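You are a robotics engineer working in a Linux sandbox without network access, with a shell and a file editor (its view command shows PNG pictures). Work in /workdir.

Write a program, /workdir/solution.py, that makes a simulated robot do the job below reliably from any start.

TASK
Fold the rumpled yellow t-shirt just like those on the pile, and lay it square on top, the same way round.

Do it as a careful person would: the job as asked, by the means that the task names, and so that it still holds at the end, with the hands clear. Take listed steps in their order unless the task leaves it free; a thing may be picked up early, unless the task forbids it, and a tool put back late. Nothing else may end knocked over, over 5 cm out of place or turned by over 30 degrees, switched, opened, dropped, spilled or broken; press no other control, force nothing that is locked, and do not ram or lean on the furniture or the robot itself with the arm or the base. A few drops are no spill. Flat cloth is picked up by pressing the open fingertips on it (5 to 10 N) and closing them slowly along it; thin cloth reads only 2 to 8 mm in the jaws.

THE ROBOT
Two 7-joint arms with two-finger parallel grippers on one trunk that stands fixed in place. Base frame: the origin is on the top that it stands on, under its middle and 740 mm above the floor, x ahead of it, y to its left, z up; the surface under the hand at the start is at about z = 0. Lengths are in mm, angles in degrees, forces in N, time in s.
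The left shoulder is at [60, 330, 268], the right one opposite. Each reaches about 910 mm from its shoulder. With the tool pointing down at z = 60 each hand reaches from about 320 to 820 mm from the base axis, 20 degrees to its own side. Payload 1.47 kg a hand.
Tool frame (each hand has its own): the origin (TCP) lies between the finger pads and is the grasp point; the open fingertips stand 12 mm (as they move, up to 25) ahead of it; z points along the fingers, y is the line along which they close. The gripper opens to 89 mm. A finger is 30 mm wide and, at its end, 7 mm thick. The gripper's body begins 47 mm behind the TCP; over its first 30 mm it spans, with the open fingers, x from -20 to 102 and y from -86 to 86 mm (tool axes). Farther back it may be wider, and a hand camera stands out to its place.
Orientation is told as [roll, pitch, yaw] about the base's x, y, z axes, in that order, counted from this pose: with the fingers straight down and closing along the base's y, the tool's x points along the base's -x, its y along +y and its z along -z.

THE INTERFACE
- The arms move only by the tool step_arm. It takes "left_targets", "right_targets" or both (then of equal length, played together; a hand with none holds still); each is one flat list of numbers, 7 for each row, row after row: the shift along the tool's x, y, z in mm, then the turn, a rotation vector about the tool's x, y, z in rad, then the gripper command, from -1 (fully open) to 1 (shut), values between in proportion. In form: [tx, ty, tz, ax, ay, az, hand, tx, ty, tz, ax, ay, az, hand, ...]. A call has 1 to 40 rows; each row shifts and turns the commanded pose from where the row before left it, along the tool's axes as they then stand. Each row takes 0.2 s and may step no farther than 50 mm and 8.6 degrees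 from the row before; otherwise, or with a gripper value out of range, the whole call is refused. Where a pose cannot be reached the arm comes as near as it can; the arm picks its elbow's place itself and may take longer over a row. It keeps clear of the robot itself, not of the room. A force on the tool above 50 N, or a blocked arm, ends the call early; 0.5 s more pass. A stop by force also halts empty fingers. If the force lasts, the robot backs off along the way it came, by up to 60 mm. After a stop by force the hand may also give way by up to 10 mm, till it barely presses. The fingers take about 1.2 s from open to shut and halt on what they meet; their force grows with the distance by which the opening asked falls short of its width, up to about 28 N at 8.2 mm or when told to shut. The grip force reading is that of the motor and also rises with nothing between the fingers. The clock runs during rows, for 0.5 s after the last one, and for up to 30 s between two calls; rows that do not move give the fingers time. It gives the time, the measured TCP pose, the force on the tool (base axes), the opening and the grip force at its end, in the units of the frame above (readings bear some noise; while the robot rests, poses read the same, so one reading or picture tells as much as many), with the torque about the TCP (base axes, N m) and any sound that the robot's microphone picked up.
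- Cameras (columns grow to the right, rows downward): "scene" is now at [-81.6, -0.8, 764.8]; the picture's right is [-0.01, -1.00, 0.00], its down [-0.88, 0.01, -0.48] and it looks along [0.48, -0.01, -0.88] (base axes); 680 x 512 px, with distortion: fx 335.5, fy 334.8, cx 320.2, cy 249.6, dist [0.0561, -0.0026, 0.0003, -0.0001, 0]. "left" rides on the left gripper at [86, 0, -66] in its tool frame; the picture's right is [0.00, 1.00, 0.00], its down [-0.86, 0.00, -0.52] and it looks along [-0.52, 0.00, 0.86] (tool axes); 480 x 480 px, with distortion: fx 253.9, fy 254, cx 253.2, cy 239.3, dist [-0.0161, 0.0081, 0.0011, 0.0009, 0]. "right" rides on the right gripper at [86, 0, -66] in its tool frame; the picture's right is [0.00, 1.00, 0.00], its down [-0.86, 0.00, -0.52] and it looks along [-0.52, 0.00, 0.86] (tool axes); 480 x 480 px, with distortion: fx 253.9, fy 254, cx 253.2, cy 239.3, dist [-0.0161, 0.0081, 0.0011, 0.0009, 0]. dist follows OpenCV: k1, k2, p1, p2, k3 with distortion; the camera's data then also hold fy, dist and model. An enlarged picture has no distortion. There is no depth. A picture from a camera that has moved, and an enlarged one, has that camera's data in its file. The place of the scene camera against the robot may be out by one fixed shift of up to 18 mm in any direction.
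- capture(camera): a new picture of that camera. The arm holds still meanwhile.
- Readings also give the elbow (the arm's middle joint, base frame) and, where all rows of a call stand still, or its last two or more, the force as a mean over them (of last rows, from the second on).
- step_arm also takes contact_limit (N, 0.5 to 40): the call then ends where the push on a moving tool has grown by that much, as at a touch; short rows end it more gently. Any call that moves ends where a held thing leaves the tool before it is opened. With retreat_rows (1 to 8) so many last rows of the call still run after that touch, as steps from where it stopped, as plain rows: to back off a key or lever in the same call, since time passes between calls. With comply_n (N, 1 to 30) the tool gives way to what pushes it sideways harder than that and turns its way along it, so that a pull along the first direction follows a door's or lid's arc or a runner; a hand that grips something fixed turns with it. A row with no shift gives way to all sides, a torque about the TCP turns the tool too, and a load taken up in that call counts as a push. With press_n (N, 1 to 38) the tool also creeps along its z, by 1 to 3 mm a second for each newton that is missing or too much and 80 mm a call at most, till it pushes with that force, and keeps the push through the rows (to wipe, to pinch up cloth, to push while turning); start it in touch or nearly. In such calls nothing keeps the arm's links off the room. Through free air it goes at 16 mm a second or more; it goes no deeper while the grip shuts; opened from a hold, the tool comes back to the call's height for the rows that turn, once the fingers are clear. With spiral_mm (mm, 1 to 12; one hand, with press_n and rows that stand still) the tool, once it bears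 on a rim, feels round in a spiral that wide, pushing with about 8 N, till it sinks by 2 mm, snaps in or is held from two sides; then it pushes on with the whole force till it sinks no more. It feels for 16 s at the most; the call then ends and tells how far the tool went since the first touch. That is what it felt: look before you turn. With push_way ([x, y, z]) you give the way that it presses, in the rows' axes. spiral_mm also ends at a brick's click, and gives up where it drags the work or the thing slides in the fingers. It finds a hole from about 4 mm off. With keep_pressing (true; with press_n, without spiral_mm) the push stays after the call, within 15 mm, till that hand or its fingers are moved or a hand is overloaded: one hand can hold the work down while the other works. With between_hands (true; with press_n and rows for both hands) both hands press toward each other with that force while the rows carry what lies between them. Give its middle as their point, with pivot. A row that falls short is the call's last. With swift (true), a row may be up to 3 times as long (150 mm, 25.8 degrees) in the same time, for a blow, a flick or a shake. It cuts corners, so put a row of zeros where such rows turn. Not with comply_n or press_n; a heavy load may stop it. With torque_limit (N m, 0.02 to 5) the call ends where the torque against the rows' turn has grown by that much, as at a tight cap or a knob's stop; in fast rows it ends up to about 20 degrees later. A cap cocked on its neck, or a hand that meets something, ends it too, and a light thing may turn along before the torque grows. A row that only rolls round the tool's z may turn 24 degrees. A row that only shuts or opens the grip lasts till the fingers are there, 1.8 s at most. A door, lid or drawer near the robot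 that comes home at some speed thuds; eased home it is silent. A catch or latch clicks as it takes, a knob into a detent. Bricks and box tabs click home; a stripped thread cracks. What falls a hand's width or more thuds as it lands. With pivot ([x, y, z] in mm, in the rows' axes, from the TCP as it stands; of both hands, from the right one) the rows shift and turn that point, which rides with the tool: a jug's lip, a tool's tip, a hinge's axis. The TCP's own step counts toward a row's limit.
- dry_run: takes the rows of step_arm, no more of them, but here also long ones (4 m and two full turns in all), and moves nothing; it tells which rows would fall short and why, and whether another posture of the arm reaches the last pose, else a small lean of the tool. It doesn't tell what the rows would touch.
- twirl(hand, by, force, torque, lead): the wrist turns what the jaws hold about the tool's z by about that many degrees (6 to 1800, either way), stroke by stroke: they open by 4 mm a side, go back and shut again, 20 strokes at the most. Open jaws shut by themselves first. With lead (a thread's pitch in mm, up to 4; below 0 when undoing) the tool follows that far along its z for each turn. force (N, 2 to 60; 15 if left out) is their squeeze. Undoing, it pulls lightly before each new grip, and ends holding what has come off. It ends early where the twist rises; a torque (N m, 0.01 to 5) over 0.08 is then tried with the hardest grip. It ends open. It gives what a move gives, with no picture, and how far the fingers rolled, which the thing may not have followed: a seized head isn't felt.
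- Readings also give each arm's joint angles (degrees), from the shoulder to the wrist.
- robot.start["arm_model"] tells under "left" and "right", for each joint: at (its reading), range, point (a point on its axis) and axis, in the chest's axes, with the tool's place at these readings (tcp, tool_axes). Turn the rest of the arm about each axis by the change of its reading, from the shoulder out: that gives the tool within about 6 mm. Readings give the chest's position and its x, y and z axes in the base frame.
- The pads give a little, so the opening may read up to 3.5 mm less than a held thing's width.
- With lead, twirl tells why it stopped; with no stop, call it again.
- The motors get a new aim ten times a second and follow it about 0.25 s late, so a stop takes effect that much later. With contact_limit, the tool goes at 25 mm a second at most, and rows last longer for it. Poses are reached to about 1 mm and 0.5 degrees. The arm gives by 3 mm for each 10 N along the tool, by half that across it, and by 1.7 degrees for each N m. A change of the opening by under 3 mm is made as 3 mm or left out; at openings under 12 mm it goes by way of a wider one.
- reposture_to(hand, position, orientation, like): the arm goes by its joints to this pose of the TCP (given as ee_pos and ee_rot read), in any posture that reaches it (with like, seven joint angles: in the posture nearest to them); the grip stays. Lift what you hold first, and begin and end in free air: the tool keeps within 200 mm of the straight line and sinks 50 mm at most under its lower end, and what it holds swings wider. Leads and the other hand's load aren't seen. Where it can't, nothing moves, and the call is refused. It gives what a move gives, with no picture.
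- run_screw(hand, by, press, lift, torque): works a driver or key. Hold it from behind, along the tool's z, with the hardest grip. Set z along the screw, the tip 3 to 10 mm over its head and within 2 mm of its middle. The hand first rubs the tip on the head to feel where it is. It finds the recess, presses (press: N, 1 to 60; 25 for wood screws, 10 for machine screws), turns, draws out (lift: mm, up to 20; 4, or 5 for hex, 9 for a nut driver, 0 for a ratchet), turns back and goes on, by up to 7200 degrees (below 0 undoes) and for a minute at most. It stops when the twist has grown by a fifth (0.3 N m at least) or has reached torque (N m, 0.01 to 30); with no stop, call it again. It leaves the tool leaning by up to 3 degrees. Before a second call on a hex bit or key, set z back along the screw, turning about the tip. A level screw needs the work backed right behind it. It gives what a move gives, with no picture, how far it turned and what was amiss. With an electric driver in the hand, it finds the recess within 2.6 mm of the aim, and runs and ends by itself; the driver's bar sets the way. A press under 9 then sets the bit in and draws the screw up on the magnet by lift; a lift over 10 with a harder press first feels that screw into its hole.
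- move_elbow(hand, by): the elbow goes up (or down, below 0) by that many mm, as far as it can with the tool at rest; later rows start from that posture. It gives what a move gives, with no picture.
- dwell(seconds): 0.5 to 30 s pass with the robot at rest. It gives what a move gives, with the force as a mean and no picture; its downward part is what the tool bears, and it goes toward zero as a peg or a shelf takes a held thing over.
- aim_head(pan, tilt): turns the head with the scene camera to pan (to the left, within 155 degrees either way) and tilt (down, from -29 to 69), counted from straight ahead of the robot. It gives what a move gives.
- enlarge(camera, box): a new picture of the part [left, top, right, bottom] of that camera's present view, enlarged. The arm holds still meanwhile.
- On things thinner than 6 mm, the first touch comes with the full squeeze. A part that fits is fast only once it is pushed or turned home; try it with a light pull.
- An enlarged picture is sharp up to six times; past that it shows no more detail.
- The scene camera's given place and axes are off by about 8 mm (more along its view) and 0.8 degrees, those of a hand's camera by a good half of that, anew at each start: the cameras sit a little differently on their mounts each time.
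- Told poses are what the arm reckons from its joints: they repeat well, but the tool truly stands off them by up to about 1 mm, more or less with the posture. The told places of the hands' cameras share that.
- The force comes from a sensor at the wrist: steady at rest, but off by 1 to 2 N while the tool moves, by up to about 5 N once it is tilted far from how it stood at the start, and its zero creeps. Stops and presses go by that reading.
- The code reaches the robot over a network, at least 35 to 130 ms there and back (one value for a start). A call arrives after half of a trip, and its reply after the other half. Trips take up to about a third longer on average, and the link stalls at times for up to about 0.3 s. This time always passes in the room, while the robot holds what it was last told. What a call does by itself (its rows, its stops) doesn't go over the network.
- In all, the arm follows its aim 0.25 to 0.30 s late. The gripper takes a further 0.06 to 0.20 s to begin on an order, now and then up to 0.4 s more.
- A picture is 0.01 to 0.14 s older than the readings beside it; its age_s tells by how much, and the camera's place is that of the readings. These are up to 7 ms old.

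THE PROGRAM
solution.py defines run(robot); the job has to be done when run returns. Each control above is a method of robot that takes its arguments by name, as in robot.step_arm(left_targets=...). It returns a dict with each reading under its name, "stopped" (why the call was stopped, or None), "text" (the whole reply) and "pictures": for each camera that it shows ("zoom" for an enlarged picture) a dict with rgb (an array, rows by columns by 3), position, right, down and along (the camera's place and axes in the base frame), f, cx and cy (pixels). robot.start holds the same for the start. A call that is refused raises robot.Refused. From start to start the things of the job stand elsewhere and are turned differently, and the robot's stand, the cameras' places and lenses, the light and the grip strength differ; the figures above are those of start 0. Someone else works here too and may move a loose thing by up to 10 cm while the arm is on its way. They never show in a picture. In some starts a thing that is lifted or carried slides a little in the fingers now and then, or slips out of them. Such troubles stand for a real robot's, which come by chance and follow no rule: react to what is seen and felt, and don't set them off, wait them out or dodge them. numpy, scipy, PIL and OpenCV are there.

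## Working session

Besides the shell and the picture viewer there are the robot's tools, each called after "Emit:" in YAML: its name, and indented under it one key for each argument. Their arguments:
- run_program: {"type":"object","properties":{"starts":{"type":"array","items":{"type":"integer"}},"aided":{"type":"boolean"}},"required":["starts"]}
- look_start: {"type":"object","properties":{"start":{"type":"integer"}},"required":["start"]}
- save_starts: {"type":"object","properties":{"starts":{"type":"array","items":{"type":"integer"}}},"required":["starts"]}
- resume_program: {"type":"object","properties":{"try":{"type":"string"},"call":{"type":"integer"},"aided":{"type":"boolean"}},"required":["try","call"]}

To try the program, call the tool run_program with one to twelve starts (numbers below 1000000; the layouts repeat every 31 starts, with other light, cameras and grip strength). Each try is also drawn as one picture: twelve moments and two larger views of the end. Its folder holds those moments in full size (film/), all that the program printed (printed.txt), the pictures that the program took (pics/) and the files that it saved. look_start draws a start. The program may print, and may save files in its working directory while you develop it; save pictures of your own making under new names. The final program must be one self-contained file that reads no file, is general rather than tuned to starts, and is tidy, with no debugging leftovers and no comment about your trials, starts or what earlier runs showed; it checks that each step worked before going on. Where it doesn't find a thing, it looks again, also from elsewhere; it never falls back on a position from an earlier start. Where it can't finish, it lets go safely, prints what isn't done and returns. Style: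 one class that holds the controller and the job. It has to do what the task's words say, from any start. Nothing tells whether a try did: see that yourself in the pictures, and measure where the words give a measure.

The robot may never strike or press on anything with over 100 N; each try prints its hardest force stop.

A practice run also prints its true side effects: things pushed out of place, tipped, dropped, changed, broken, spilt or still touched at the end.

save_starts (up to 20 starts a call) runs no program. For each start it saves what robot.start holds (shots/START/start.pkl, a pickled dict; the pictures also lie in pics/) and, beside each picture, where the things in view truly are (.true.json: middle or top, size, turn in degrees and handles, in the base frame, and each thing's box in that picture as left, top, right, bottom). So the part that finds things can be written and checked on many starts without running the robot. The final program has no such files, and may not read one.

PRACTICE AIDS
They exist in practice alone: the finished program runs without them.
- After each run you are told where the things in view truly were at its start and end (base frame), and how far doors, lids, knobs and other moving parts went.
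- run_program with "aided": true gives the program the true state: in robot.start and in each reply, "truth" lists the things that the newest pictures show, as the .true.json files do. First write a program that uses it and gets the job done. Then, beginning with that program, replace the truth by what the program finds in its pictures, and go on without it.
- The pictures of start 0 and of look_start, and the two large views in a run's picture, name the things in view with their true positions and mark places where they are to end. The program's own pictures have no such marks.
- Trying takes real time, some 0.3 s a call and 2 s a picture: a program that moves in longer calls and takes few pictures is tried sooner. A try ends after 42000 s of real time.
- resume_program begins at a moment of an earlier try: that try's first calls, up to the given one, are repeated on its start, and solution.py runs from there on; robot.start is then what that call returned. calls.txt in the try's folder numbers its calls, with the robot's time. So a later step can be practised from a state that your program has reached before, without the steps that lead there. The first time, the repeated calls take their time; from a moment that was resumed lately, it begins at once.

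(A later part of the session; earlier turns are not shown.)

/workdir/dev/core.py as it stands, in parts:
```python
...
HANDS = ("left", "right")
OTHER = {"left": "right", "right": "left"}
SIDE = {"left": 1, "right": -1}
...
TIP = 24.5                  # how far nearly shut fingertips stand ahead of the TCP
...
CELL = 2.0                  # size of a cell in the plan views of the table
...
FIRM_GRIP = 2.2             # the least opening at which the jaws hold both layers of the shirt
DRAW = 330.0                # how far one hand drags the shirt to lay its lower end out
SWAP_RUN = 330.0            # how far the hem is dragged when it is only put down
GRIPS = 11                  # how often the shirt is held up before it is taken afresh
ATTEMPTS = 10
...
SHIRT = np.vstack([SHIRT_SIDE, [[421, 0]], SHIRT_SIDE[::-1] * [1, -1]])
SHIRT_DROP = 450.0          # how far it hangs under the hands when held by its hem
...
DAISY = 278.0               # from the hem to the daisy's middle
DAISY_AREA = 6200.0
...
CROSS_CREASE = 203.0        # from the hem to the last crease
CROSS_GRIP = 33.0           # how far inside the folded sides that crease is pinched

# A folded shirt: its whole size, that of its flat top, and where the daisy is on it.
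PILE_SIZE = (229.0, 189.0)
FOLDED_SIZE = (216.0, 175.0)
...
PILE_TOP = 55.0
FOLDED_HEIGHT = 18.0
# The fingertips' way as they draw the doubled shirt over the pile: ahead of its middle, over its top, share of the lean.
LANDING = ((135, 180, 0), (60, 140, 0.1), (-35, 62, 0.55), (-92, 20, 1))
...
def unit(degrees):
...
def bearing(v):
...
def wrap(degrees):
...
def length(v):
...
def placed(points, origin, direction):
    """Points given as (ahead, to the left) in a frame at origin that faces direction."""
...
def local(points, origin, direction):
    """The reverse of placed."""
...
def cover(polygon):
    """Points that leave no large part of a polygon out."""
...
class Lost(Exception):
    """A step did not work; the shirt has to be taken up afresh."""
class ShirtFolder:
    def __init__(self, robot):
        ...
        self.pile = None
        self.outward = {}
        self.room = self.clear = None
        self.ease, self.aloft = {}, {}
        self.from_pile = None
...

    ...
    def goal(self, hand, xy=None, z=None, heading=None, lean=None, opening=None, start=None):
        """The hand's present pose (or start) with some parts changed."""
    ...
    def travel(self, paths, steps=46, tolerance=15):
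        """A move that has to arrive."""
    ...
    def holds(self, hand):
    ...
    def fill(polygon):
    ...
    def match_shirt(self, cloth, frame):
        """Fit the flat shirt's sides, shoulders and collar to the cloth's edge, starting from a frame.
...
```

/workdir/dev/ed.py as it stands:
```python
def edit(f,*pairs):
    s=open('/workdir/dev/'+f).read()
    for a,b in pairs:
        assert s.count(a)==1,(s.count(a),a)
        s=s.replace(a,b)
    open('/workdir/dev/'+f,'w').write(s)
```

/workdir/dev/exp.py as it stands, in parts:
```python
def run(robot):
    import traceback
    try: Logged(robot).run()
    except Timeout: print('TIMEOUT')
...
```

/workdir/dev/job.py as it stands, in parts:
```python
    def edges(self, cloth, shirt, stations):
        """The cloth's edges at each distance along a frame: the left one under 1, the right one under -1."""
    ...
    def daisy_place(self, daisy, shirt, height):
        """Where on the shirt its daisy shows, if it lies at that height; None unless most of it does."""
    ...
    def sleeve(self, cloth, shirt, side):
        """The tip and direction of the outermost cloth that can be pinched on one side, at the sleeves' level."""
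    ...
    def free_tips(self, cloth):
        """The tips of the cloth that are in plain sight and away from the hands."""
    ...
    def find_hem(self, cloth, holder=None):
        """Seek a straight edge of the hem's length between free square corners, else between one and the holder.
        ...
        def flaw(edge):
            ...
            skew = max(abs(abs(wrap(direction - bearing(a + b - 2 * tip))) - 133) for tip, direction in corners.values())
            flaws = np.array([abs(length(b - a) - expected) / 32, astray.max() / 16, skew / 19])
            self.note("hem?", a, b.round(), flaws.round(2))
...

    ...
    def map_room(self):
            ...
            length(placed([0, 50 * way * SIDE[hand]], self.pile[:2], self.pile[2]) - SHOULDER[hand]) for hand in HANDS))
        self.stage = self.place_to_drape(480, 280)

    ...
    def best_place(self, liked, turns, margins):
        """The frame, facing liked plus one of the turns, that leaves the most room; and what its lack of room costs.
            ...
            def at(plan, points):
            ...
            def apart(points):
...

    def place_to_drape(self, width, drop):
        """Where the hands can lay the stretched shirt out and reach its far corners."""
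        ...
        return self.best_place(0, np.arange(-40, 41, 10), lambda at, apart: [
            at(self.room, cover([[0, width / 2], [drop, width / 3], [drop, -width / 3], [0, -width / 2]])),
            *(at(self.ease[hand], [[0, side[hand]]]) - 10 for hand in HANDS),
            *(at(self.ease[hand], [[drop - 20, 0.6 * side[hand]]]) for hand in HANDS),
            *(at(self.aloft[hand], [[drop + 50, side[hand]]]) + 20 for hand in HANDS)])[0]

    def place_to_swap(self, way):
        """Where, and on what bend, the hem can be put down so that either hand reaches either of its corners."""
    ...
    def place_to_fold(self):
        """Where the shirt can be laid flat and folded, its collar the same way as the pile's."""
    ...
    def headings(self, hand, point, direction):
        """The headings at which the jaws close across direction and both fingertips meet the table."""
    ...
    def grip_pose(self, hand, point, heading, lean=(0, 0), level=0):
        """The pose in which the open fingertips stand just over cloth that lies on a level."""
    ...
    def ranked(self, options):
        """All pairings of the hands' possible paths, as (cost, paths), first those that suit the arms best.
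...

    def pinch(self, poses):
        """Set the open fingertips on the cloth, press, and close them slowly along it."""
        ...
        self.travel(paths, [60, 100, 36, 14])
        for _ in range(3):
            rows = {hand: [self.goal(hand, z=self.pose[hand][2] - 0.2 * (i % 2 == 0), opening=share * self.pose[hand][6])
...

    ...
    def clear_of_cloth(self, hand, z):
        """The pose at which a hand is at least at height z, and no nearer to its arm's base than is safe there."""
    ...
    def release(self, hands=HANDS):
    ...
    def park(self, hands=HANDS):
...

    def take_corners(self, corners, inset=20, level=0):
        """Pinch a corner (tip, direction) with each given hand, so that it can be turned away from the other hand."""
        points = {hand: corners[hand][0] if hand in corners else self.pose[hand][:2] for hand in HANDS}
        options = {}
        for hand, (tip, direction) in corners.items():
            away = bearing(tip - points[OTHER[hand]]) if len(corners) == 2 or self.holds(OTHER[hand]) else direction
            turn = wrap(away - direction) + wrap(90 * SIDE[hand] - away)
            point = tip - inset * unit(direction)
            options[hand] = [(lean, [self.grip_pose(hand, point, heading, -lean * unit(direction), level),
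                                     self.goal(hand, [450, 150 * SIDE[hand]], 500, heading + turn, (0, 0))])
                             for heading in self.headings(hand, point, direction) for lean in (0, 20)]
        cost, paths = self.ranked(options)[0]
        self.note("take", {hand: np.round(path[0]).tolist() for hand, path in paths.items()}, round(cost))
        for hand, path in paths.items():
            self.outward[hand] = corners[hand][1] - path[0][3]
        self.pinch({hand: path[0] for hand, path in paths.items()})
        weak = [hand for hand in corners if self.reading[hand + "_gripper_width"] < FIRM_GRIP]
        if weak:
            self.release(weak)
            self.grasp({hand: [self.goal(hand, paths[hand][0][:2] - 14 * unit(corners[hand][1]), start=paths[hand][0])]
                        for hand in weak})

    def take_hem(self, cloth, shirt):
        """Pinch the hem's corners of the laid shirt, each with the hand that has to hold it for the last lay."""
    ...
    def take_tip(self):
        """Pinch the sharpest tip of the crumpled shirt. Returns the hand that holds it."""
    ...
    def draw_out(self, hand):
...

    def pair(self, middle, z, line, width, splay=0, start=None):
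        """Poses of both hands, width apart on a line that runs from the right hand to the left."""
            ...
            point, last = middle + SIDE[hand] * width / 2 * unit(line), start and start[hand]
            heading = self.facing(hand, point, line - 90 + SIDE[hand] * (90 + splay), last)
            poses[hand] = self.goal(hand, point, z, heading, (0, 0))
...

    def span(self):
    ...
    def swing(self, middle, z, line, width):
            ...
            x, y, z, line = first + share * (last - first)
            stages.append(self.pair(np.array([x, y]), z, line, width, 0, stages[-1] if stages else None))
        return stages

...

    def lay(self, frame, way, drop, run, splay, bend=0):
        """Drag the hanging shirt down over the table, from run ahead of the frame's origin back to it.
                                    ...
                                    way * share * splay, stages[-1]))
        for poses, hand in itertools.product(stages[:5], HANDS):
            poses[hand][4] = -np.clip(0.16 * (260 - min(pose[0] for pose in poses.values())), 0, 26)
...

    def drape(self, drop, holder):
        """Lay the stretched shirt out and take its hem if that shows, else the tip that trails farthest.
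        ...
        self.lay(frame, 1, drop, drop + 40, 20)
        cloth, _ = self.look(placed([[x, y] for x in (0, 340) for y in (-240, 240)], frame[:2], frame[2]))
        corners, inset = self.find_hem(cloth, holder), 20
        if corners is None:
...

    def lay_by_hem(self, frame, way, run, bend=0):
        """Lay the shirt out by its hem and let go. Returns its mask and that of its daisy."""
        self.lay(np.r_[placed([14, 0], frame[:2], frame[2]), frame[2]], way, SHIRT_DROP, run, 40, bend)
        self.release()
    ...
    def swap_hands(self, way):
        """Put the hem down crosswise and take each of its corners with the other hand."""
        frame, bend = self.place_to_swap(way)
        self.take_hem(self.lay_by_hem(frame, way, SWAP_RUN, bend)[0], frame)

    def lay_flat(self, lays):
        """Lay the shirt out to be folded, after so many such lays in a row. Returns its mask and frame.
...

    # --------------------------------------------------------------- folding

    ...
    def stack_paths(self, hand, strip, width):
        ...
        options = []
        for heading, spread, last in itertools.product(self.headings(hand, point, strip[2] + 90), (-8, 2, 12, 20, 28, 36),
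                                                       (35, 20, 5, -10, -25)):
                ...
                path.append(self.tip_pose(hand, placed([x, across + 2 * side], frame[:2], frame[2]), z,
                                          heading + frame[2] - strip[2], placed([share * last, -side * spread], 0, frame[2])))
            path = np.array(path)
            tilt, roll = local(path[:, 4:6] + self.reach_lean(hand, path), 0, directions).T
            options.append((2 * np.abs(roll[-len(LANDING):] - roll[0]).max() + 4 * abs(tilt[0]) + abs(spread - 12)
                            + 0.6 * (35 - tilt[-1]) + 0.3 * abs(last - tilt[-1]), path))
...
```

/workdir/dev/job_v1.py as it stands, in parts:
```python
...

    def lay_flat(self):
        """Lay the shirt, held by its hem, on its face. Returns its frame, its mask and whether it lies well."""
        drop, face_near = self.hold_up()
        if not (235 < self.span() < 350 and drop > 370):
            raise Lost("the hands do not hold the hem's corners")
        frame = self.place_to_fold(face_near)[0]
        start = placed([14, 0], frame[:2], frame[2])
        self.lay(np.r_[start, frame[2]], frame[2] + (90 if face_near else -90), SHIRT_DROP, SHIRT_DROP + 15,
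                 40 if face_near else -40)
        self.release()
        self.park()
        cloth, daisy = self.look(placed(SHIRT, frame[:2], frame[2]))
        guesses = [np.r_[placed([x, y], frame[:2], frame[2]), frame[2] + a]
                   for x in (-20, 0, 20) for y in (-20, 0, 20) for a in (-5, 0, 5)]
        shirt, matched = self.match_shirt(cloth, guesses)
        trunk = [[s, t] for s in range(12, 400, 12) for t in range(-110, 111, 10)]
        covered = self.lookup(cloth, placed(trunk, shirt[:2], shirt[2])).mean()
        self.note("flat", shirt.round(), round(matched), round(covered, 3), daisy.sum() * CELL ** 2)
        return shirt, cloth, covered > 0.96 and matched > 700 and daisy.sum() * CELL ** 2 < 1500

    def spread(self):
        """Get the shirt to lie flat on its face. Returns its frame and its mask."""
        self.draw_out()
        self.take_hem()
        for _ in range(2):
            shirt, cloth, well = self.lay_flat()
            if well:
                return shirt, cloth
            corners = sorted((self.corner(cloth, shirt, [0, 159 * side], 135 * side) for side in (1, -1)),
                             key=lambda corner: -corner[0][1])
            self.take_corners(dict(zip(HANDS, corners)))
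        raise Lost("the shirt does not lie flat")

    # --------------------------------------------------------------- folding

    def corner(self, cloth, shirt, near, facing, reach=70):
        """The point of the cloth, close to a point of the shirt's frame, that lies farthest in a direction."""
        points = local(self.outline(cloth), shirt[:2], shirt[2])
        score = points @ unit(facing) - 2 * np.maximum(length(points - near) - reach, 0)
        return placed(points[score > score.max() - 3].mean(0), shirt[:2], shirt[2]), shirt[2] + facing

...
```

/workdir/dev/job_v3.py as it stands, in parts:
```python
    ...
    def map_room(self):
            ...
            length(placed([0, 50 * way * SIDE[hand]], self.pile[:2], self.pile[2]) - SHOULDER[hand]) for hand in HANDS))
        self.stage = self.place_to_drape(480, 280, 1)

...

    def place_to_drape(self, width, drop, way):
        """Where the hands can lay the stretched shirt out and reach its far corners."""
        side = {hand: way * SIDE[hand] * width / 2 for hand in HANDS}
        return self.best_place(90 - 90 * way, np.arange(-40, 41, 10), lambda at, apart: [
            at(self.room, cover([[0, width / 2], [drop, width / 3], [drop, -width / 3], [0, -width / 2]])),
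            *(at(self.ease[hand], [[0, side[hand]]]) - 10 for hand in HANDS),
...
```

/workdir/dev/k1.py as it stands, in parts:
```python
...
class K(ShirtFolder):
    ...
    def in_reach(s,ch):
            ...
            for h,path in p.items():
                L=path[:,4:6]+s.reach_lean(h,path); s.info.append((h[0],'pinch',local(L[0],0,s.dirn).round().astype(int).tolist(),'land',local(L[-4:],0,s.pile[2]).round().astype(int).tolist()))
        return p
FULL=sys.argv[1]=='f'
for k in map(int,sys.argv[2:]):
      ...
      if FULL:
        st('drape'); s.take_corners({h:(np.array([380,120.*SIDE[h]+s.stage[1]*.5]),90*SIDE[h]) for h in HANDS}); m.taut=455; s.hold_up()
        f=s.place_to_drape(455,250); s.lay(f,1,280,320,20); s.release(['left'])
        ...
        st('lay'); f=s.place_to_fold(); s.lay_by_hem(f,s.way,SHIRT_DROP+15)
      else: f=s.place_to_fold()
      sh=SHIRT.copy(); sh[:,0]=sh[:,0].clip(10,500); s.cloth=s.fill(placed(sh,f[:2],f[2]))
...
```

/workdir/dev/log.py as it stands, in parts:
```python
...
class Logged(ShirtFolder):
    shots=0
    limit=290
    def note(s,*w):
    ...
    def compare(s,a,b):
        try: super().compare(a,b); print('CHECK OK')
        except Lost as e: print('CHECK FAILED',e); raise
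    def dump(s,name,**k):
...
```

View /tmp/a.png

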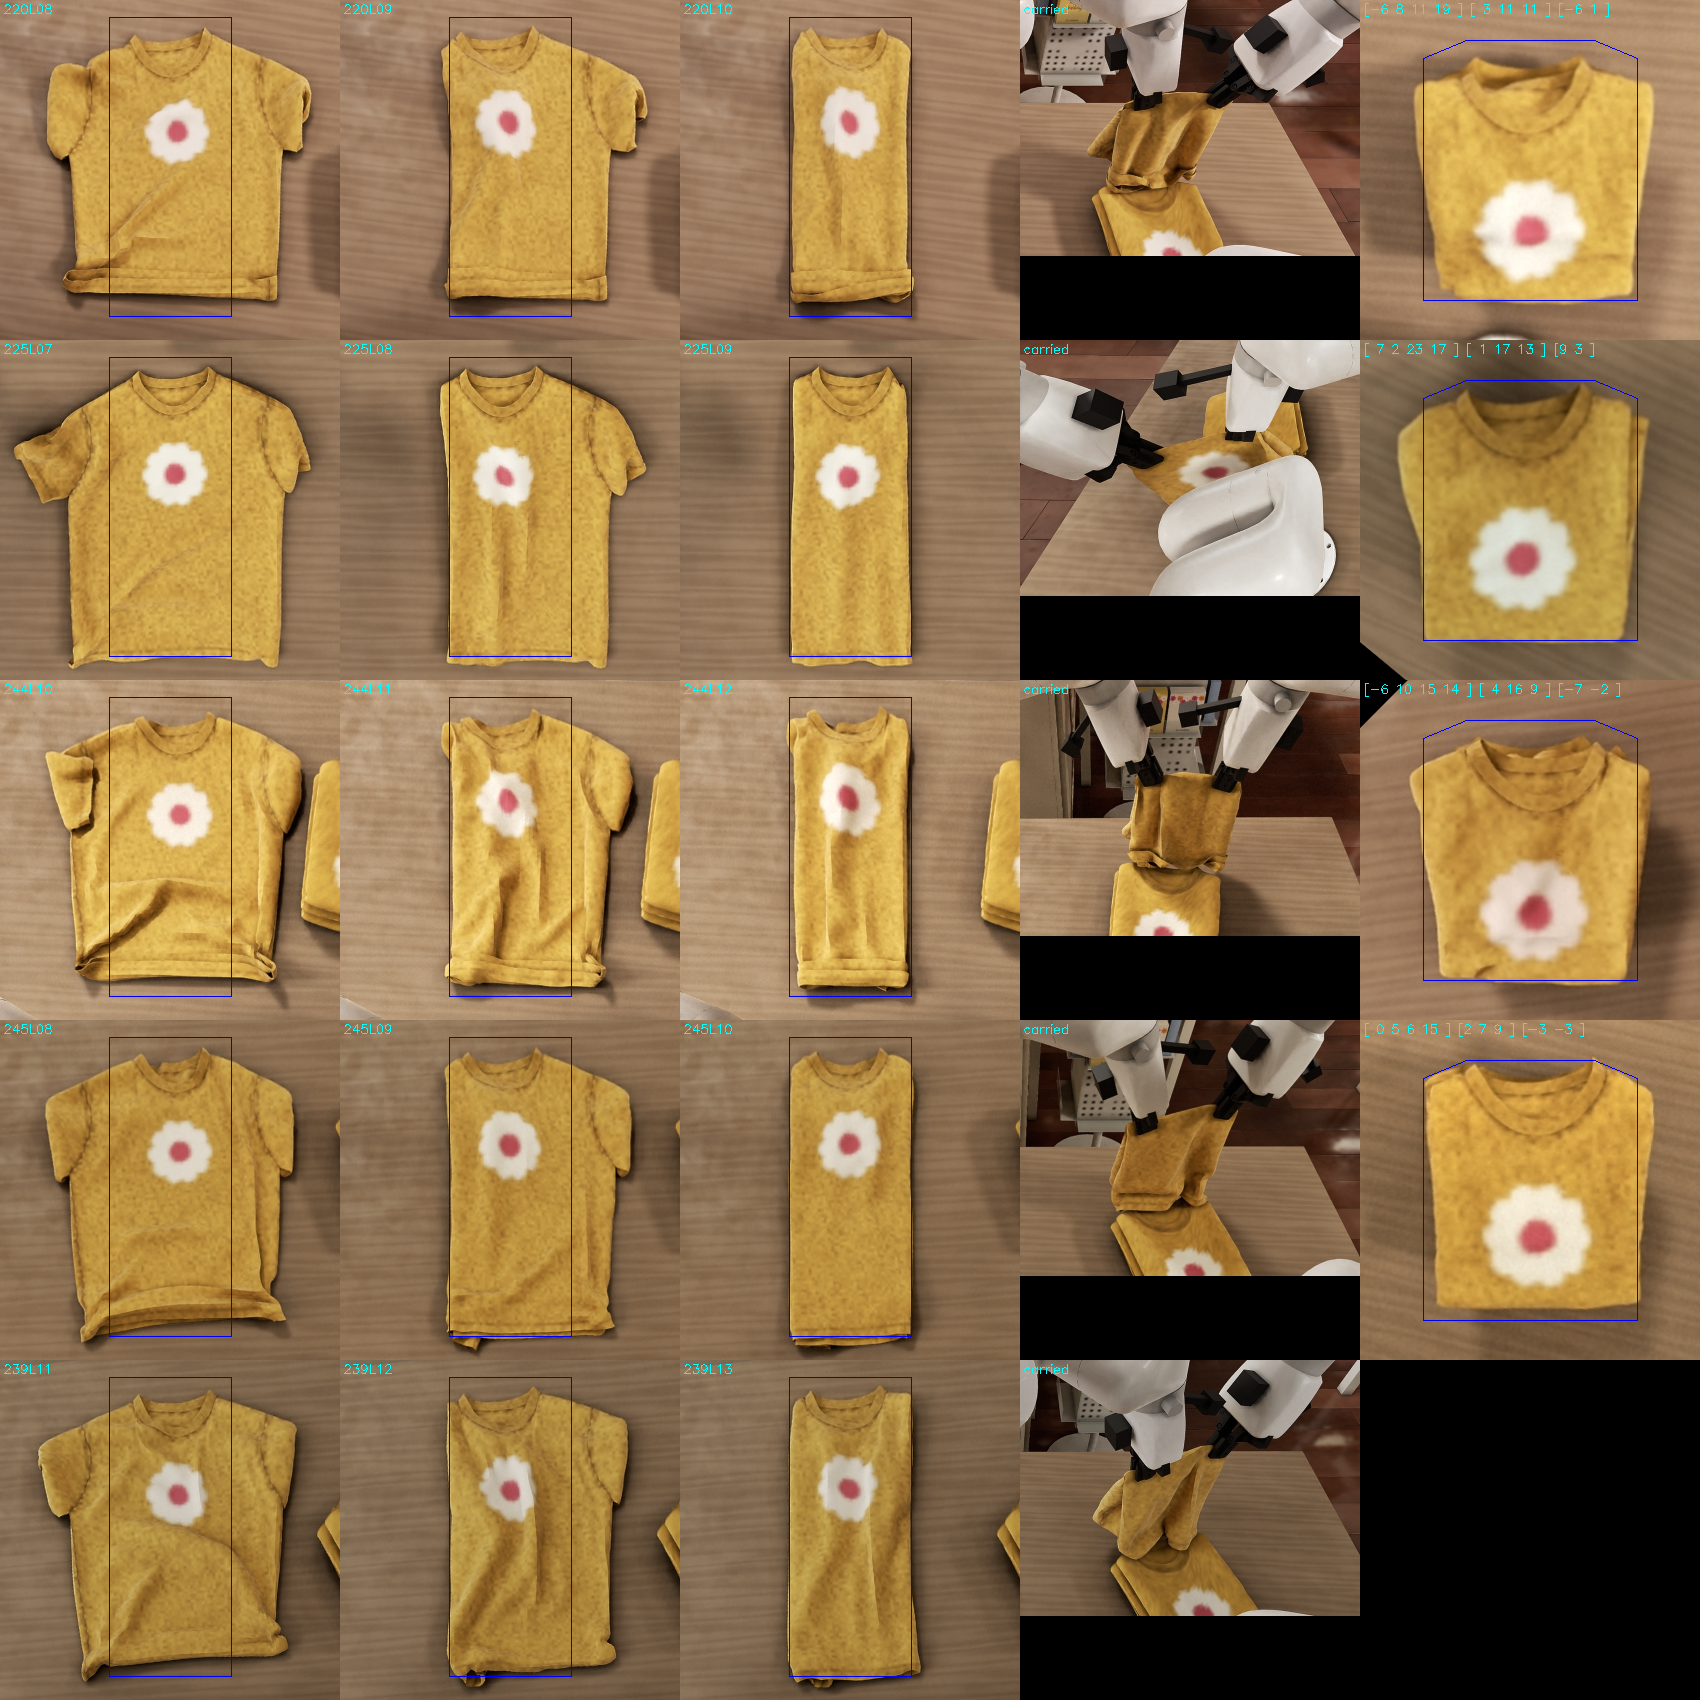

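```bash
cd /workdir/dev; cat > /tmp/e.py <<'E'
from ed import edit
edit('core.py',
("        self.outward = {}\n","        self.outward = {}\n        self.splay = 0.0\n"),
("CROSS_GRIP = 33.0 ","CROSS_GRIP = 48.0 "),
("FOLDED_HEIGHT = 18.0","FOLDED_HEIGHT = 21.0"),
("GRIPS = 11 ","GRIPS = 12 "),
)
s=open('job.py').read()
def cut(a,b):
    i=s.index(a); return s[i:s.index(b,i)]
edit('job.py',
("astray.max() / 16, skew / 19])","astray.max() / 17, skew / 23])"),
("self.place_to_drape(480, 280)","self.place_to_drape(480, 280, 1)"),
(cut("    def place_to_drape(","            at(self.room, cover([[0, width"),'''    def place_to_drape(self, width, drop, way):
        """Where the hands can lay the stretched shirt out that way and reach its trailing corners."""
        side = {hand: way * SIDE[hand] * width / 2 for hand in HANDS}
        return self.best_place(90 - 90 * way, np.arange(-40, 41, 10), lambda at, apart: [
'''),
(cut("    def pinch(","        for _ in range(3):"),'''    def approach(self, poses):
        """Bring empty hands down to their poses from above."""
        paths = {}
        for hand, pose in poses.items():
            hover = pose[2] + 75
            paths[hand] = [self.clear_of_cloth(hand, hover), self.goal(hand, z=hover, start=pose),
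                           self.goal(hand, z=pose[2] + 14, start=pose), pose]
        self.travel(paths, [60, 100, 36, 14])

    def pinch(self, poses):
        """Set the open fingertips on the cloth, press, and close them slowly along it."""
        try:
            self.approach(poses)
        except Lost:
            self.park(list(poses))
            self.approach(poses)
'''),
(cut("    def take_corners(","        cost, paths = self.ranked(options)[0]"),'''    def take_corners(self, corners, inset=20, level=0):
        """Pinch a corner (tip, direction) with each given hand.

        The splay, by which the corners point behind the line between the hands, is kept from then on, so that
        the cloth is not twisted. A hand that takes one alone leaves its wrist room for the opposite splay.
        """
        points = {hand: corners[hand][0] if hand in corners else self.pose[hand][:2] for hand in HANDS}
        paired = all(hand in corners or self.holds(hand) for hand in HANDS)
        aside = {hand: wrap(direction - bearing(tip - points[OTHER[hand]])) * paired
                 for hand, (tip, direction) in corners.items()}
        self.splay = np.clip(np.mean([SIDE[hand] * aside[hand] for hand in corners]), -SPLAY, SPLAY)
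        splays = (self.splay, -self.splay) if len(corners) == 1 else (self.splay,)
        options = {}
        for hand, (tip, direction) in corners.items():
            turn = wrap(90 * SIDE[hand] - direction + aside[hand]) - aside[hand]
            point = tip - inset * unit(direction)
            options[hand] = [(lean, [self.grip_pose(hand, point, heading, -lean * unit(direction), level)] + [
                self.goal(hand, [450, 150 * SIDE[hand]], 500, heading + turn + SIDE[hand] * splay, (0, 0))
                for splay in splays]) for heading in self.headings(hand, point, direction) for lean in (0, 20)]
'''),
("def pair(self, middle, z, line, width, splay=0, start=None)","def pair(self, middle, z, line, width, start=None)"),
("SIDE[hand] * (90 + splay), last)","SIDE[hand] * (90 + self.splay), last)"),
("z, line, width, 0, stages[-1] if stages else None))","z, line, width, stages[-1] if stages else None))"),
(cut("    def lay(","        for poses, hand in itertools.product(stages[:5]"),'''    def lay(self, frame, way, drop, run, bend=0):
        """Drag the hanging shirt down over the table, from run ahead of the frame's origin back to it.

        The line between the hands starts turned by bend.
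        """
        width, line = self.span() - 8, frame[2] + 90 * way
        stages = self.swing(placed([run, 0], frame[:2], frame[2]), max(drop + 70, 380), line + bend, width)
        for x, z in ((run, drop + 20), (170, 180), (35, TIP + 24), (0, TIP + 11)):
            stages.append(self.pair(placed([x, 0], frame[:2], frame[2]), z, line + bend * x / run, width, stages[-1]))
'''),
(cut("    def drape(","        cloth, _ = self.look(placed([[x, y] for x in (0, 340)"),'''    def drape(self, way, drop, holder):
        """Lay the stretched shirt out that way and take its hem if that shows, else the tip that trails farthest.

        The holder is a hand that may keep its corner for the hem. Returns the hand that took such a tip, if any.
        """
        drop = np.clip(drop, 240, 450)
        frame = self.place_to_drape(self.span(), drop - 30, way)
        self.lay(frame, way, drop, drop + 40)
'''),
(cut("        corners, inset = self.find_hem","    def lay_by_hem"),'''        if corners := self.find_hem(cloth, holder):
            self.release(list(corners))
            self.take_corners(corners)
            return None
        tips = self.free_tips(cloth)
        if not tips:
            raise Lost("no corner of the shirt lies free")
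        tip = max(tips, key=lambda tip: local(tip[0], frame[:2], frame[2])[0] - 0.7 * tip[2])
        hand = min(HANDS, key=lambda hand: length(tip[0] - self.pose[hand][:2]))
        self.release([hand])
        self.take_corners({hand: tip[:2]}, 23)
        return hand

'''),
("way, SHIRT_DROP, run, 40, bend)","way, SHIRT_DROP, run, bend)"),
(cut("    def lay_flat(","    # --------------------------------------------------------------- folding"),'''    def lay_flat(self):
        """Lay the shirt out by its hem, and again while that helps.

        Returns its mask and frame once it lies flat and face up; else the hands take its sleeves.
        """
        for lays in range(3):
            frame = self.place_to_fold()
            cloth, daisy = self.lay_by_hem(frame, self.way, SHIRT_DROP + 15)
            shirt, matched = self.match_shirt(cloth, frame)
            sides = self.edges(cloth, shirt, np.arange(110.0, 231, 15))
            width = (sides[1] - sides[-1]).min()
            place = self.daisy_place(daisy, shirt, 4.0)
            astray = np.inf if place is None else length(place - [DAISY, 0])
            self.note("flat", shirt.round(), round(matched, 2), width, daisy.sum() * CELL ** 2, place)
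            if astray < 16 and matched > 0.78 - 0.04 * lays and width > 292 - 5 * lays:
                return cloth, shirt
            face_down = daisy.sum() * CELL ** 2 < 0.2 * DAISY_AREA and matched > 0.55
            curled = astray < 36 and width > 250 and (astray < 20 or width < 290)
            if lays == 2 or not (face_down or curled):
                break
            self.take_hem(cloth, shirt)
            self.hold_up()
            if face_down:
                self.swap_hands(-self.way)
        self.take_corners({hand: self.sleeve(cloth, frame, self.way * SIDE[hand]) for hand in HANDS})
        return None

    def spread(self):
        """Change grips until the hands hold the hem, and lay the shirt flat, face up. Returns its mask and frame.

        Each drape runs the other way than the one before, so the corner taken last is not turned over.
        """
        self.draw_out(self.take_tip())
        trail, holder = 1, None
        for _ in range(GRIPS):
            drop, way = self.hold_up()
            if 240 < self.span() < 356 and drop > 380:
                if way != self.way:
                    self.swap_hands(way)
                if flat := self.lay_flat():
                    return flat
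                trail, holder, drop = -self.way, None, self.hold_up()[0]
            trail, holder = -trail, self.drape(trail, drop, holder)
        raise Lost("the shirt does not come to lie flat")

'''),
('''        self.take_hem(self.lay_by_hem(frame, way, SWAP_RUN, bend)[0], frame)
''','''        self.take_hem(self.lay_by_hem(frame, way, SWAP_RUN, bend)[0], frame)
        self.hold_up()
'''),
('"""Put the hem down crosswise and take each of its corners with the other hand."""','"""Put the hem down crosswise and hold it up again, each of its corners in the other hand."""'),
("(-8, 2, 12, 20, 28, 36),","(2, 12, 20, 28, 36, 44),"),
)
edit('core.py',("DRAW = 330.0 ","SPLAY = 42.0                # how far a held corner is turned from the line between the hands, at most\nDRAW = 330.0 "))
edit('log.py',("        try: super().compare(a,b); print('CHECK OK')\n        except Lost as e: print('CHECK FAILED',e); raise","        try: super().compare(a,b); print('CHECK OK')\n        except Lost as e: print('CHECK FAILED',e); raise Timeout()"),("limit=290","limit=240"))
s=open('k1.py').read()
i=s.index("        st('drape')"); j=s.index("      else: f=")
s=s[:i]+'''        st('drape1'); s.take_corners({h:(np.array([380,120.*SIDE[h]+s.stage[1]*.5]),90*SIDE[h]) for h in HANDS}); m.taut=445; s.hold_up()
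        f=s.place_to_drape(445,235,1); s.lay(f,1,265,305); s.release(['right'])
        st('B'); s.take_corners({'right':(placed([235,-95],f[:2],f[2]),f[2]-18)},23); s.info.append(('B',s.pose['right'].round().tolist(),round(s.splay))); m.taut=430; s.hold_up()
        st('drape2'); f=s.place_to_drape(430,270,-1); s.lay(f,-1,300,340); s.release(['left']); s.info.append(f.round().tolist())
        st('A'); s.take_corners({'left':(placed([255,100],f[:2],f[2]),f[2]+10)}); m.taut=300; s.hold_up(); s.info.append((round(s.splay),[round(s.pose[h][3]) for h in HANDS]))
        if s.way<0: st('swap'); f,b=s.place_to_swap(-s.way); s.cloth=s.fill(placed(SHIRT,f[:2],f[2])); s.swap_hands(-s.way)
        st('lay'); f=s.place_to_fold(); s.cloth=s.fill(placed(SHIRT,f[:2],f[2])); s.lay_by_hem(f,s.way,SHIRT_DROP+15)
        st('sleeves'); s.take_corners({h:s.sleeve(s.cloth,f,s.way*SIDE[h]) for h in HANDS}); m.taut=460; s.hold_up()
        g=s.place_to_drape(460,290,-s.way); s.lay(g,-s.way,320,360); s.release(); s.info.append(g.round().tolist())
        st('hem'); s.take_corners({h:(placed([305,-155*s.way*SIDE[h]],g[:2],g[2]),g[2]-45*s.way*SIDE[h]) for h in HANDS}); m.taut=295; s.hold_up()
        st('lay2'); s.lay_by_hem(f,s.way,SHIRT_DROP+15)
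'''+s[j:]
s=s.replace("FULL=sys.argv[1]=='f'","FULL=sys.argv[1][0]=='f'\nif sys.argv[1][1:]: CROSS_GRIP=float(sys.argv[1][1:])").replace("local(L[-4:],0,s.pile[2])","local(L[-1],0,s.pile[2])")
open('k1.py','w').write(s)
E
PYTHONPATH=. python /tmp/e.py && (python k1.py f56 $(seq 0 15) > /tmp/k1a.txt 2>&1 &  python k1.py f56 $(seq 16 30) > /tmp/k1b.txt 2>&1; wait); cat /tmp/k1a.txt /tmp/k1b.txt | sed 's/\.0\b//g' | cut -c1-260
```

```text
== 0 way 1 t 11 155 [208. 108.  -8.] [ 277. -267.  331.   55.] [(22, 'ok'), (22, 'ok'), (165, 'ok')]
     [('B', [625, 32, 25, 162, -0, 0, 0], -35), [616, 36, 180], (34, [-46, 66]), [616, 60, 180], ('l', 'pinch', [0, -36], 'land', [35, -36]), ('r', 'pinch', [0, 2], 'land', [-30, -6])]
== 1 way 1 t 11 148 [160.   0.  16.] [ 518. -267.   68.   55.] [(101, 'ok'), (39, 'ok'), (95, 'ok')]
     [('B', [390, -84, 25, 142, 0, 0, 0], -35), [484, 156, 220], (34, [-76, 36]), [496, 156, 220], ('l', 'pinch', [0, -44], 'land', [20, -44]), ('r', 'pinch', [0, 20], 'land', [35, 20])]
     A gap -39 {'l': [360, -76, 34, 50, 13, 15, 50]}
     stack gap -22 {'l': [398, -341, 133, -22, 48, 2, 30], 'r': [523, -410, 138, -22, -5, 40, 30]}
     stack gap -19 {'l': [370, 340, 330, 0, 0, 0, 50], 'r': [370, -340, 330, 0, 0, 0, 50]}
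== 2 way 1 t 11 148 [196.  72.   0.] [ 301. -240.   31.   55.] [(22, 'ok'), (23, 'ok'), (130, 'ok')]
     [('B', [451, 44, 25, 152, 0, 0, 0], -35), [568, 120, 180], (34, [-66, 46]), [580, 132, 180], ('l', 'pinch', [0, -12], 'land', [-10, -12]), ('r', 'pinch', [0, 44], 'land', [20, 44])]
== 3 way 1 t 11 148 [196.   0.   0.] [ 300. -353.    3.   55.] [(22, 'ok'), (21, 'ok'), (139, 'ok')]
     [('B', [493, -16, 25, 162, 0, 0, 0], -35), [532, 0, 180], (34, [-56, 56]), [568, 0, 180], ('l', 'pinch', [0, -20], 'land', [-25, -20]), ('r', 'pinch', [0, 36], 'land', [5, 36])]
== 4 way 1 t 11 150 [208. 132.  -8.] [ 271. -213.  356.   55.] [(44, 'ok'), (22, 'ok'), (170, 'ok')]
     [('B', [601, 116, 25, 162, 0, 0, 0], -35), [580, 108, 180], (34, [-56, 56]), [592, 120, 180], ('l', 'pinch', [0, -44], 'land', [5, -44]), ('r', 'pinch', [0, 20], 'land', [-34, 14])]
== 5 way 1 t 11 150 [196.  12.   0.] [ 315. -361.  335.   55.] [(22, 'ok'), (21, 'ok'), (139, 'ok')]
     [('B', [625, -40, 25, 162, 0, 0, 0], -35), [532, 0, 180], (34, [-56, 56]), [580, 0, 180], ('l', 'pinch', [0, -28], 'land', [35, -28]), ('r', 'pinch', [0, 12], 'land', [-25, 12])]
== 6 way 1 t 11 137 [220. -72.  24.] [ 515. -297.   21.   55.] [(34, 'ok'), (23, 'ok'), (78, 'ok')]
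     [('B', [481, -52, 25, 162, 0, 0, 0], -35), [496, 108, 210], (34, [-66, 46]), [520, 96, 210], ('l', 'pinch', [0, -36], 'land', [35, -36]), ('r', 'pinch', [0, 28], 'land', [35, 28])]
     A gap -9 {'l': [340, -93, 30, 40, 0, 0, 50]}
     stack short l [504, -72, 325] 8 1 [174, -54, -85, 73, 120, -66, -174]
     stack LOST a hand did not get to its place
== 7 way 1 t 11 154 [220.  96.  -8.] [ 327. -268.  342.   55.] [(21, 'ok'), (22, 'ok'), (127, 'ok')]
     [('B', [625, 56, 25, 162, 0, 0, 0], -35), [628, 48, 180], (34, [-56, 56]), [616, 72, 180], ('l', 'pinch', [0, -28], 'land', [35, -28]), ('r', 'pinch', [0, 12], 'land', [-25, 12])]
== 8 way -1 t 11 167 [604.   0. 180.] [302. 488. 200.  55.] [(22, 'ok'), (22, 'ok'), (193, 'ok')]
     [('B', [469, -88, 25, 162, 0, 0, 0], -35), [532, 0, 180], (34, [-56, 56]), [256, 0, 0], ('l', 'pinch', [0, 12], 'land', [35, 12]), ('r', 'pinch', [0, -44], 'land', [-29, -48])]
== 9 way 1 t 11 144 [208.  12.   0.] [ 389. -363.   25.   55.] [(21, 'ok'), (21, 'ok'), (104, 'ok')]
     [('B', [481, -52, 25, 162, 0, 0, 0], -35), [604, 0, 180], (34, [-56, 56]), [604, 12, 180], ('l', 'pinch', [0, -20], 'land', [5, -20]), ('r', 'pinch', [0, 36], 'land', [35, 36])]
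== 10 way -1 t 11 173 [ 580. -252.  148.] [644. 104.  96.  55.] [(58, 'ok'), (21, 'ok'), (336, 'ok')]
     [('B', [481, -98, 25, -8, -0, -0, 0], -35), [496, 24, 200], (34, [-46, -114]), [220, -108, 10], ('l', 'pinch', [0, 44], 'land', [-17, 9]), ('r', 'pinch', [0, -44], 'land', [35, -44])]
     stack gap -10 {'l': [671, 245, 259, 6, -44, -4, 0], 'r': [578, 233, 253, 6, 44, 4, 0]}
== 11 way -1 t 11 168 [604.   0. 180.] [329. 438. 207.  55.] [(22, 'ok'), (22, 'ok'), (127, 'ok')]
     [('B', [577, -88, 25, 162, 0, -0, 0], -35), [532, 0, 180], (34, [-56, 56]), [376, 0, 0], ('l', 'pinch', [0, 28], 'land', [35, 28]), ('r', 'pinch', [0, -36], 'land', [-25, -36])]
== 12 way 1 t 11 149 [196.  36.   0.] [ 259. -314.    2.   55.] [(22, 'ok'), (21, 'ok'), (166, 'ok')]
     [('B', [625, 8, 25, 162, -0, 0, 0], -35), [568, 12, 180], (34, [-56, 56]), [580, 24, 180], ('l', 'pinch', [0, -28], 'land', [-25, -28]), ('r', 'pinch', [0, 28], 'land', [-25, 28])]
== 13 way 1 t 11 148 [196.   0.   0.] [ 278. -410.  338.   55.] [(22, 'ok'), (21, 'ok'), (159, 'ok')]
     [('B', [589, -88, 25, 162, 0, 0, 0], -35), [532, 0, 180], (34, [-56, 56]), [568, 0, 180], ('l', 'pinch', [0, -44], 'land', [5, -44]), ('r', 'pinch', [0, 20], 'land', [-15, 21])]
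== 14 way 1 t 11 149 [148.  36.  24.] [ 365. -279.  354.   55.] [(112, 'ok'), (53, 'ok'), (105, 'ok')]
     [('B', [517, 68, 25, 162, -0, 0, 0], -35), [508, 252, 180], (34, [-66, 46]), [520, 276, 180], ('l', 'pinch', [0, -20], 'land', [35, -20]), ('r', 'pinch', [0, 36], 'land', [-1, 35])]
     side2 gap -9 {'l': [216, -71, 72, 24, -18, 41, 24], 'r': [556, 93, 79, 24, -13, 30, 24]}
     side2 gap -16 {'l': [370, 340, 330, 0, 0, 0, 50], 'r': [370, -340, 330, 0, 0, 0, 50]}
== 15 way -1 t 11 168 [592.   0. 180.] [303. 438. 197.  55.] [(22, 'ok'), (22, 'ok'), (217, 'ok')]
     [('B', [517, -88, 25, -18, -0, -0, 0], -35), [532, 0, 180], (34, [-56, -124]), [292, -12, 0], ('l', 'pinch', [0, 20], 'land', [35, 20]), ('r', 'pinch', [0, -44], 'land', [4, -46])]
     stack gap -11 {'l': [163, 444, 257, 107, 6, -19, 0], 'r': [189, 348, 253, 107, -13, 42, 0]}
== 16 way 1 t 11 145 [184.   0.   0.] [ 300. -446.  356.   55.] [(22, 'ok'), (22, 'ok'), (132, 'ok')]
     [('B', [469, -88, 25, 162, 0, 0, 0], -35), [532, 0, 180], (34, [-56, 56]), [568, 0, 180], ('l', 'pinch', [0, -44], 'land', [-25, -44]), ('r', 'pinch', [0, 20], 'land', [20, 20])]
== 17 way -1 t 11 167 [604.   0. 180.] [389. 375. 151.  55.] [(22, 'ok'), (22, 'ok'), (96, 'ok')]
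     [('B', [469, -100, 25, -18, -0, -0, 0], -35), [580, 0, 180], (34, [-56, -124]), [268, -24, 0], ('l', 'pinch', [0, 20], 'land', [35, 20]), ('r', 'pinch', [0, -36], 'land', [35, -36])]
== 18 way 1 t 11 147 [160.  12.   0.] [ 319. -343.   29.   55.] [(23, 'ok'), (39, 'ok'), (118, 'ok')]
     [('B', [439, -64, 25, 152, 0, 0, 0], -35), [532, 12, 180], (34, [-66, 46]), [532, 228, 180], ('l', 'pinch', [0, -12], 'land', [-10, -12]), ('r', 'pinch', [0, 44], 'land', [35, 44])]
== 19 way 1 t 11 156 [184. 252. -24.] [ 278. -206.  342.   55.] [(112, 'ok'), (72, 'ok'), (147, 'ok')]
     [('B', [529, 128, 25, 162, 0, -0, 0], -35), [520, 240, 180], (34, [-56, 56]), [520, 276, 180], ('l', 'pinch', [0, -44], 'land', [35, -44]), ('r', 'pinch', [0, 12], 'land', [-29, 5])]
     stack short l [185, -101, 118] 4 0 [174, 26, -91, 150, 169, 24, 0]
     stack short l [188, -100, 163] 30 2 [174, 26, -93, 145, 160, 17, 8]
== 20 way 1 t 11 148 [196.   0.   0.] [ 372. -375.  334.   55.] [(22, 'ok'), (21, 'ok'), (135, 'ok')]
     [('B', [625, -28, 25, 162, 0, 0, 0], -35), [532, 0, 180], (34, [-66, 46]), [568, 0, 180], ('l', 'pinch', [0, -28], 'land', [35, -28]), ('r', 'pinch', [0, 12], 'land', [3, 11])]
== 21 way 1 t 11 149 [184.  36.   8.] [ 394. -254.  353.   55.] [(24, 'ok'), (22, 'ok'), (105, 'ok')]
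     [('B', [439, 20, 25, 152, 0, 0, 0], -35), [568, 132, 180], (34, [-66, 46]), [580, 144, 180], ('l', 'pinch', [0, -28], 'land', [35, -28]), ('r', 'pinch', [0, 12], 'land', [5, 12])]
== 22 way 1 t 11 147 [184.   0.   0.] [ 280. -334.   18.   55.] [(22, 'ok'), (22, 'ok'), (180, 'ok')]
     [('B', [493, 20, 25, 162, 0, 0, 0], -35), [568, 12, 180], (34, [-66, 46]), [580, 24, 180], ('l', 'pinch', [0, -12], 'land', [-25, -12]), ('r', 'pinch', [0, 44], 'land', [33, 47])]
     stack gap -8 {'l': [190, -320, 104, -72, -20, -19, 30], 'r': [197, -416, 101, -72, 20, 53, 30]}
== 23 way -1 t 11 166 [628. -48. 204.] [378. 211. 163.  55.] [(57, 'ok'), (33, 'ok'), (122, 'ok')]
     [('B', [481, -230, 25, -8, -0, 0, 0], -35), [664, -132, 180], (34, [-56, -124]), [256, -204, 0], ('l', 'pinch', [0, 44], 'land', [35, 44]), ('r', 'pinch', [0, -44], 'land', [35, -44])]
== 24 way 1 t 11 147 [196.   0.   0.] [ 318. -417.  344.   55.] [(22, 'ok'), (21, 'ok'), (133, 'ok')]
     [('B', [601, -88, 25, 162, 0, -0, 0], -35), [532, 0, 180], (34, [-56, 56]), [568, 0, 180], ('l', 'pinch', [0, -44], 'land', [20, -44]), ('r', 'pinch', [0, 20], 'land', [3, 21])]
== 25 way 1 t 11 148 [220.  72.   0.] [ 329. -250.   13.   55.] [(45, 'ok'), (21, 'ok'), (116, 'ok')]
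     [('B', [493, 80, 25, 162, 0, 0, 0], -35), [580, 96, 180], (34, [-66, 46]), [640, 96, 180], ('l', 'pinch', [0, -20], 'land', [20, -20]), ('r', 'pinch', [0, 36], 'land', [4, 36])]
== 26 way 1 t 11 146 [148.   0.   0.] [ 292. -511.   18.   55.] [(67, 'ok'), (67, 'ok'), (136, 'ok')]
     [('B', [469, -88, 25, 162, 0, 0, 0], -35), [532, 0, 180], (34, [-56, 56]), [544, 0, 180], ('l', 'pinch', [0, -36], 'land', [-25, -36]), ('r', 'pinch', [0, 20], 'land', [35, 20])]
== 27 way 1 t 11 151 [208. 180.   0.] [ 379. -116.  350.   55.] [(265, 'ok'), (25, 'ok'), (96, 'ok')]
     [('B', [421, 212, 25, 162, 0, 0, 0], -35), [592, 216, 180], (34, [-66, 46]), [592, 228, 180], ('l', 'pinch', [0, -28], 'land', [35, -28]), ('r', 'pinch', [0, 12], 'land', [20, 12])]
     stack short l [263, -28, 135] 5 0 [174, 27, -98, 148, 147, 4, 18]
     stack short l [265, -31, 182] 22 3 [174, 20, -106, 137, 174, -10, -20]
== 28 way 1 t 11 144 [220.  12.   8.] [ 402. -312.   12.   55.] [(25, 'ok'), (21, 'ok'), (92, 'ok')]
     [('B', [493, 8, 25, 162, 0, 0, 0], -35), [640, 36, 180], (34, [-56, 56]), [640, 48, 180], ('l', 'pinch', [0, -20], 'land', [20, -20]), ('r', 'pinch', [0, 36], 'land', [35, 36])]
== 29 way 1 t 11 151 [208. 264. -16.] [ 397. -184.  356.   55.] [(195, 'ok'), (33, 'ok'), (110, 'ok')]
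     [('B', [451, 92, 25, 152, 0, 0, 0], -35), [592, 168, 180], (34, [-56, 56]), [592, 192, 180], ('l', 'pinch', [0, -36], 'land', [35, -36]), ('r', 'pinch', [0, 20], 'land', [5, 20])]
     stack short l [273, -102, 231] 6 3 [174, 19, -107, 128, 174, -11, -17]
== 30 way 1 t 11 149 [208.  24.   0.] [ 366. -328.   27.   55.] [(21, 'ok'), (21, 'ok'), (106, 'ok')]
     [('B', [493, -4, 25, 162, 0, 0, 0], -35), [580, 36, 180], (34, [-56, 56]), [592, 48, 180], ('l', 'pinch', [0, -44], 'land', [5, -44]), ('r', 'pinch', [0, 20], 'land', [35, 20])]
```

```bash
cd /workdir/dev; cat > /tmp/e.py <<'E'
from ed import edit
edit('core.py',("\n# A folded shirt: its whole","CROSS_ROLL = 0.0\n\n# A folded shirt: its whole"))
edit('job.py',
("""            *(at(self.aloft[hand], [[drop + 50, side[hand]]]) + 20 for hand in HANDS)])[0]""",
"""            *(apart({hand: [0, side[hand]], OTHER[hand]: [drop - 20, 0.45 * side[hand]]}) for hand in HANDS),
            *(at(self.aloft[hand], [[drop + 50, side[hand]]]) + 20 for hand in HANDS)])[0]"""),
("placed([share * last, -side * spread], 0, frame[2])","placed([share * last, -side * (spread + CROSS_ROLL)], 0, frame[2])"),
("np.abs(roll[-len(LANDING):] - roll[0]).max()","np.abs(roll[-len(LANDING):] - roll[0] + side * CROSS_ROLL).max()"),
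)
edit('exp.py',("    try: Logged","""    global CROSS_GRIP,CROSS_ROLL
    CROSS_GRIP,CROSS_ROLL=[(47,0),(40,12),(55,0)][int(round(robot.start['left_ee_pos'][0]*10))%3]; print('variant',CROSS_GRIP,CROSS_ROLL)
    try: Logged"""))
E
PYTHONPATH=. python /tmp/e.py; cat core.py job.py log.py exp.py > ../solution.py; python - <<'E'
import pickle
for k in list(range(34))+[39,62]:
    s=pickle.load(open(f'/workdir/shots/{k}/start.pkl','rb')); print(k,s['left_ee_pos'][0],int(round(s['left_ee_pos'][0]*10))%3,end=' | ')
E
(python m2.py 3 | grep -v overstr;  grep -v '^t=\|^     [lr]' /tmp/mock/start3/log.txt | tail -12) & (python k1.py f47 1 6 10 14 18 27 | sed 's/\.0\b//g' | cut -c1-260); wait
```

```text
0 419.3 2 | 1 453.3 0 | 2 405.4 1 | 3 367.1 2 | 4 394.5 0 | 5 431.9 2 | 6 394.7 2 | 7 556.0 1 | 8 471.1 1 | 9 427.6 1 | 10 342.0 0 | 11 354.5 2 | 12 417.1 1 | 13 360.5 2 | 14 407.8 1 | 15 344.3 2 | 16 377.9 2 | 17 429.6 0 | 18 420.4 1 | 19 470.3 2 | 20 388.0 1 | 21 422.6 2 | 22 448.8 0 | 23 452.0 2 | 24 438.5 2 | 25 366.9 0 | 26 462.4 1 | 27 388.1 2 | 28 349.6 1 | 29 406.1 2 | 30 383.1 0 | 31 428.2 1 | 32 376.3 1 | 33 373.2 0 | 39 405.6 0 | 62 350.5 1 | 243.19999999999567 0
place [604.   0. 180.] 3 [74. 44. 47. 53. 53. 96. 96. 44. 44.]
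zoom
dump L17
take {'right': [232.0, -54.0, 30.0, -15.0, -0.0, 0.0, 50.0]} 49
zoom
hanging 443 308.0 7.399999618530273
place [280.  72.   0.] 61 [ 87.  48.  42. 120. 122. 161. 142. 164. 148.]
zoom
dump L18
hem? [574. -40.] [ 280. -145.] [0.89 0.63 0.17]
take {'left': [556.0, -32.0, 30.0, -23.0, 0.0, -0.0, 50.0]} 70
TIMEOUT
== 1 way 1 t 11 148 [160.   0.  16.] [ 518. -267.   68.   55.] [(101, 'ok'), (39, 'ok'), (87, 'ok')]
     [('B', [390, -84, 25, 142, 0, 0, 0], -35), [472, 132, 210], (34, [-76, 36]), [484, 132, 210], ('l', 'pinch', [0, -44], 'land', [20, -44]), ('r', 'pinch', [0, 12], 'land', [35, 12])]
     stack gap -22 {'l': [390, -337, 133, -22, 48, 2, 30], 'r': [523, -411, 140, -22, 2, 37, 30]}
     stack gap -16 {'l': [370, 340, 330, 0, 0, 0, 50], 'r': [370, -340, 330, 0, 0, 0, 50]}
== 6 way 1 t 11 150 [220. -72.  24.] [ 515. -297.   21.   55.] [(34, 'ok'), (23, 'ok'), (66, 'ok')]
     [('B', [481, -52, 25, 162, 0, 0, 0], -35), [460, 96, 200], (34, [-66, 46]), [496, 132, 210], ('l', 'pinch', [0, -28], 'land', [35, -28]), ('r', 'pinch', [0, 28], 'land', [35, 28])]
== 10 way -1 t 11 170 [ 580. -252.  148.] [644. 104.  96.  55.] [(58, 'ok'), (21, 'ok'), (302, 'ok')]
     [('B', [481, -98, 25, -8, -0, -0, 0], -35), [496, 24, 190], (34, [-46, -114]), [220, -108, 10], ('l', 'pinch', [0, 44], 'land', [-39, 20]), ('r', 'pinch', [0, -20], 'land', [35, -20])]
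== 14 way 1 t 11 149 [148.  36.  24.] [ 365. -279.  354.   55.] [(112, 'ok'), (53, 'ok'), (94, 'ok')]
     [('B', [517, 68, 25, 162, -0, 0, 0], -35), [544, 60, 180], (34, [-66, 46]), [544, 84, 180], ('l', 'pinch', [0, -20], 'land', [35, -20]), ('r', 'pinch', [0, 28], 'land', [0, 27])]
     side2 gap -9 {'l': [216, -71, 72, 24, -18, 41, 24], 'r': [556, 93, 79, 24, -13, 30, 24]}
     side2 gap -16 {'l': [370, 340, 330, 0, 0, 0, 50], 'r': [370, -340, 330, 0, 0, 0, 50]}
== 18 way 1 t 11 146 [160.  12.   0.] [ 319. -343.   29.   55.] [(23, 'ok'), (39, 'ok'), (111, 'ok')]
     [('B', [439, -64, 25, 152, 0, 0, 0], -35), [532, 12, 180], (34, [-66, 46]), [544, 24, 180], ('l', 'pinch', [0, -12], 'land', [-10, -12]), ('r', 'pinch', [0, 36], 'land', [35, 36])]
== 27 way 1 t 11 151 [208. 180.   0.] [ 379. -116.  350.   55.] [(265, 'ok'), (25, 'ok'), (92, 'ok')]
     [('B', [421, 212, 25, 162, 0, 0, 0], -35), [580, 228, 190], (34, [-66, 46]), [592, 240, 190], ('l', 'pinch', [0, -20], 'land', [35, -20]), ('r', 'pinch', [0, 12], 'land', [20, 12])]
```

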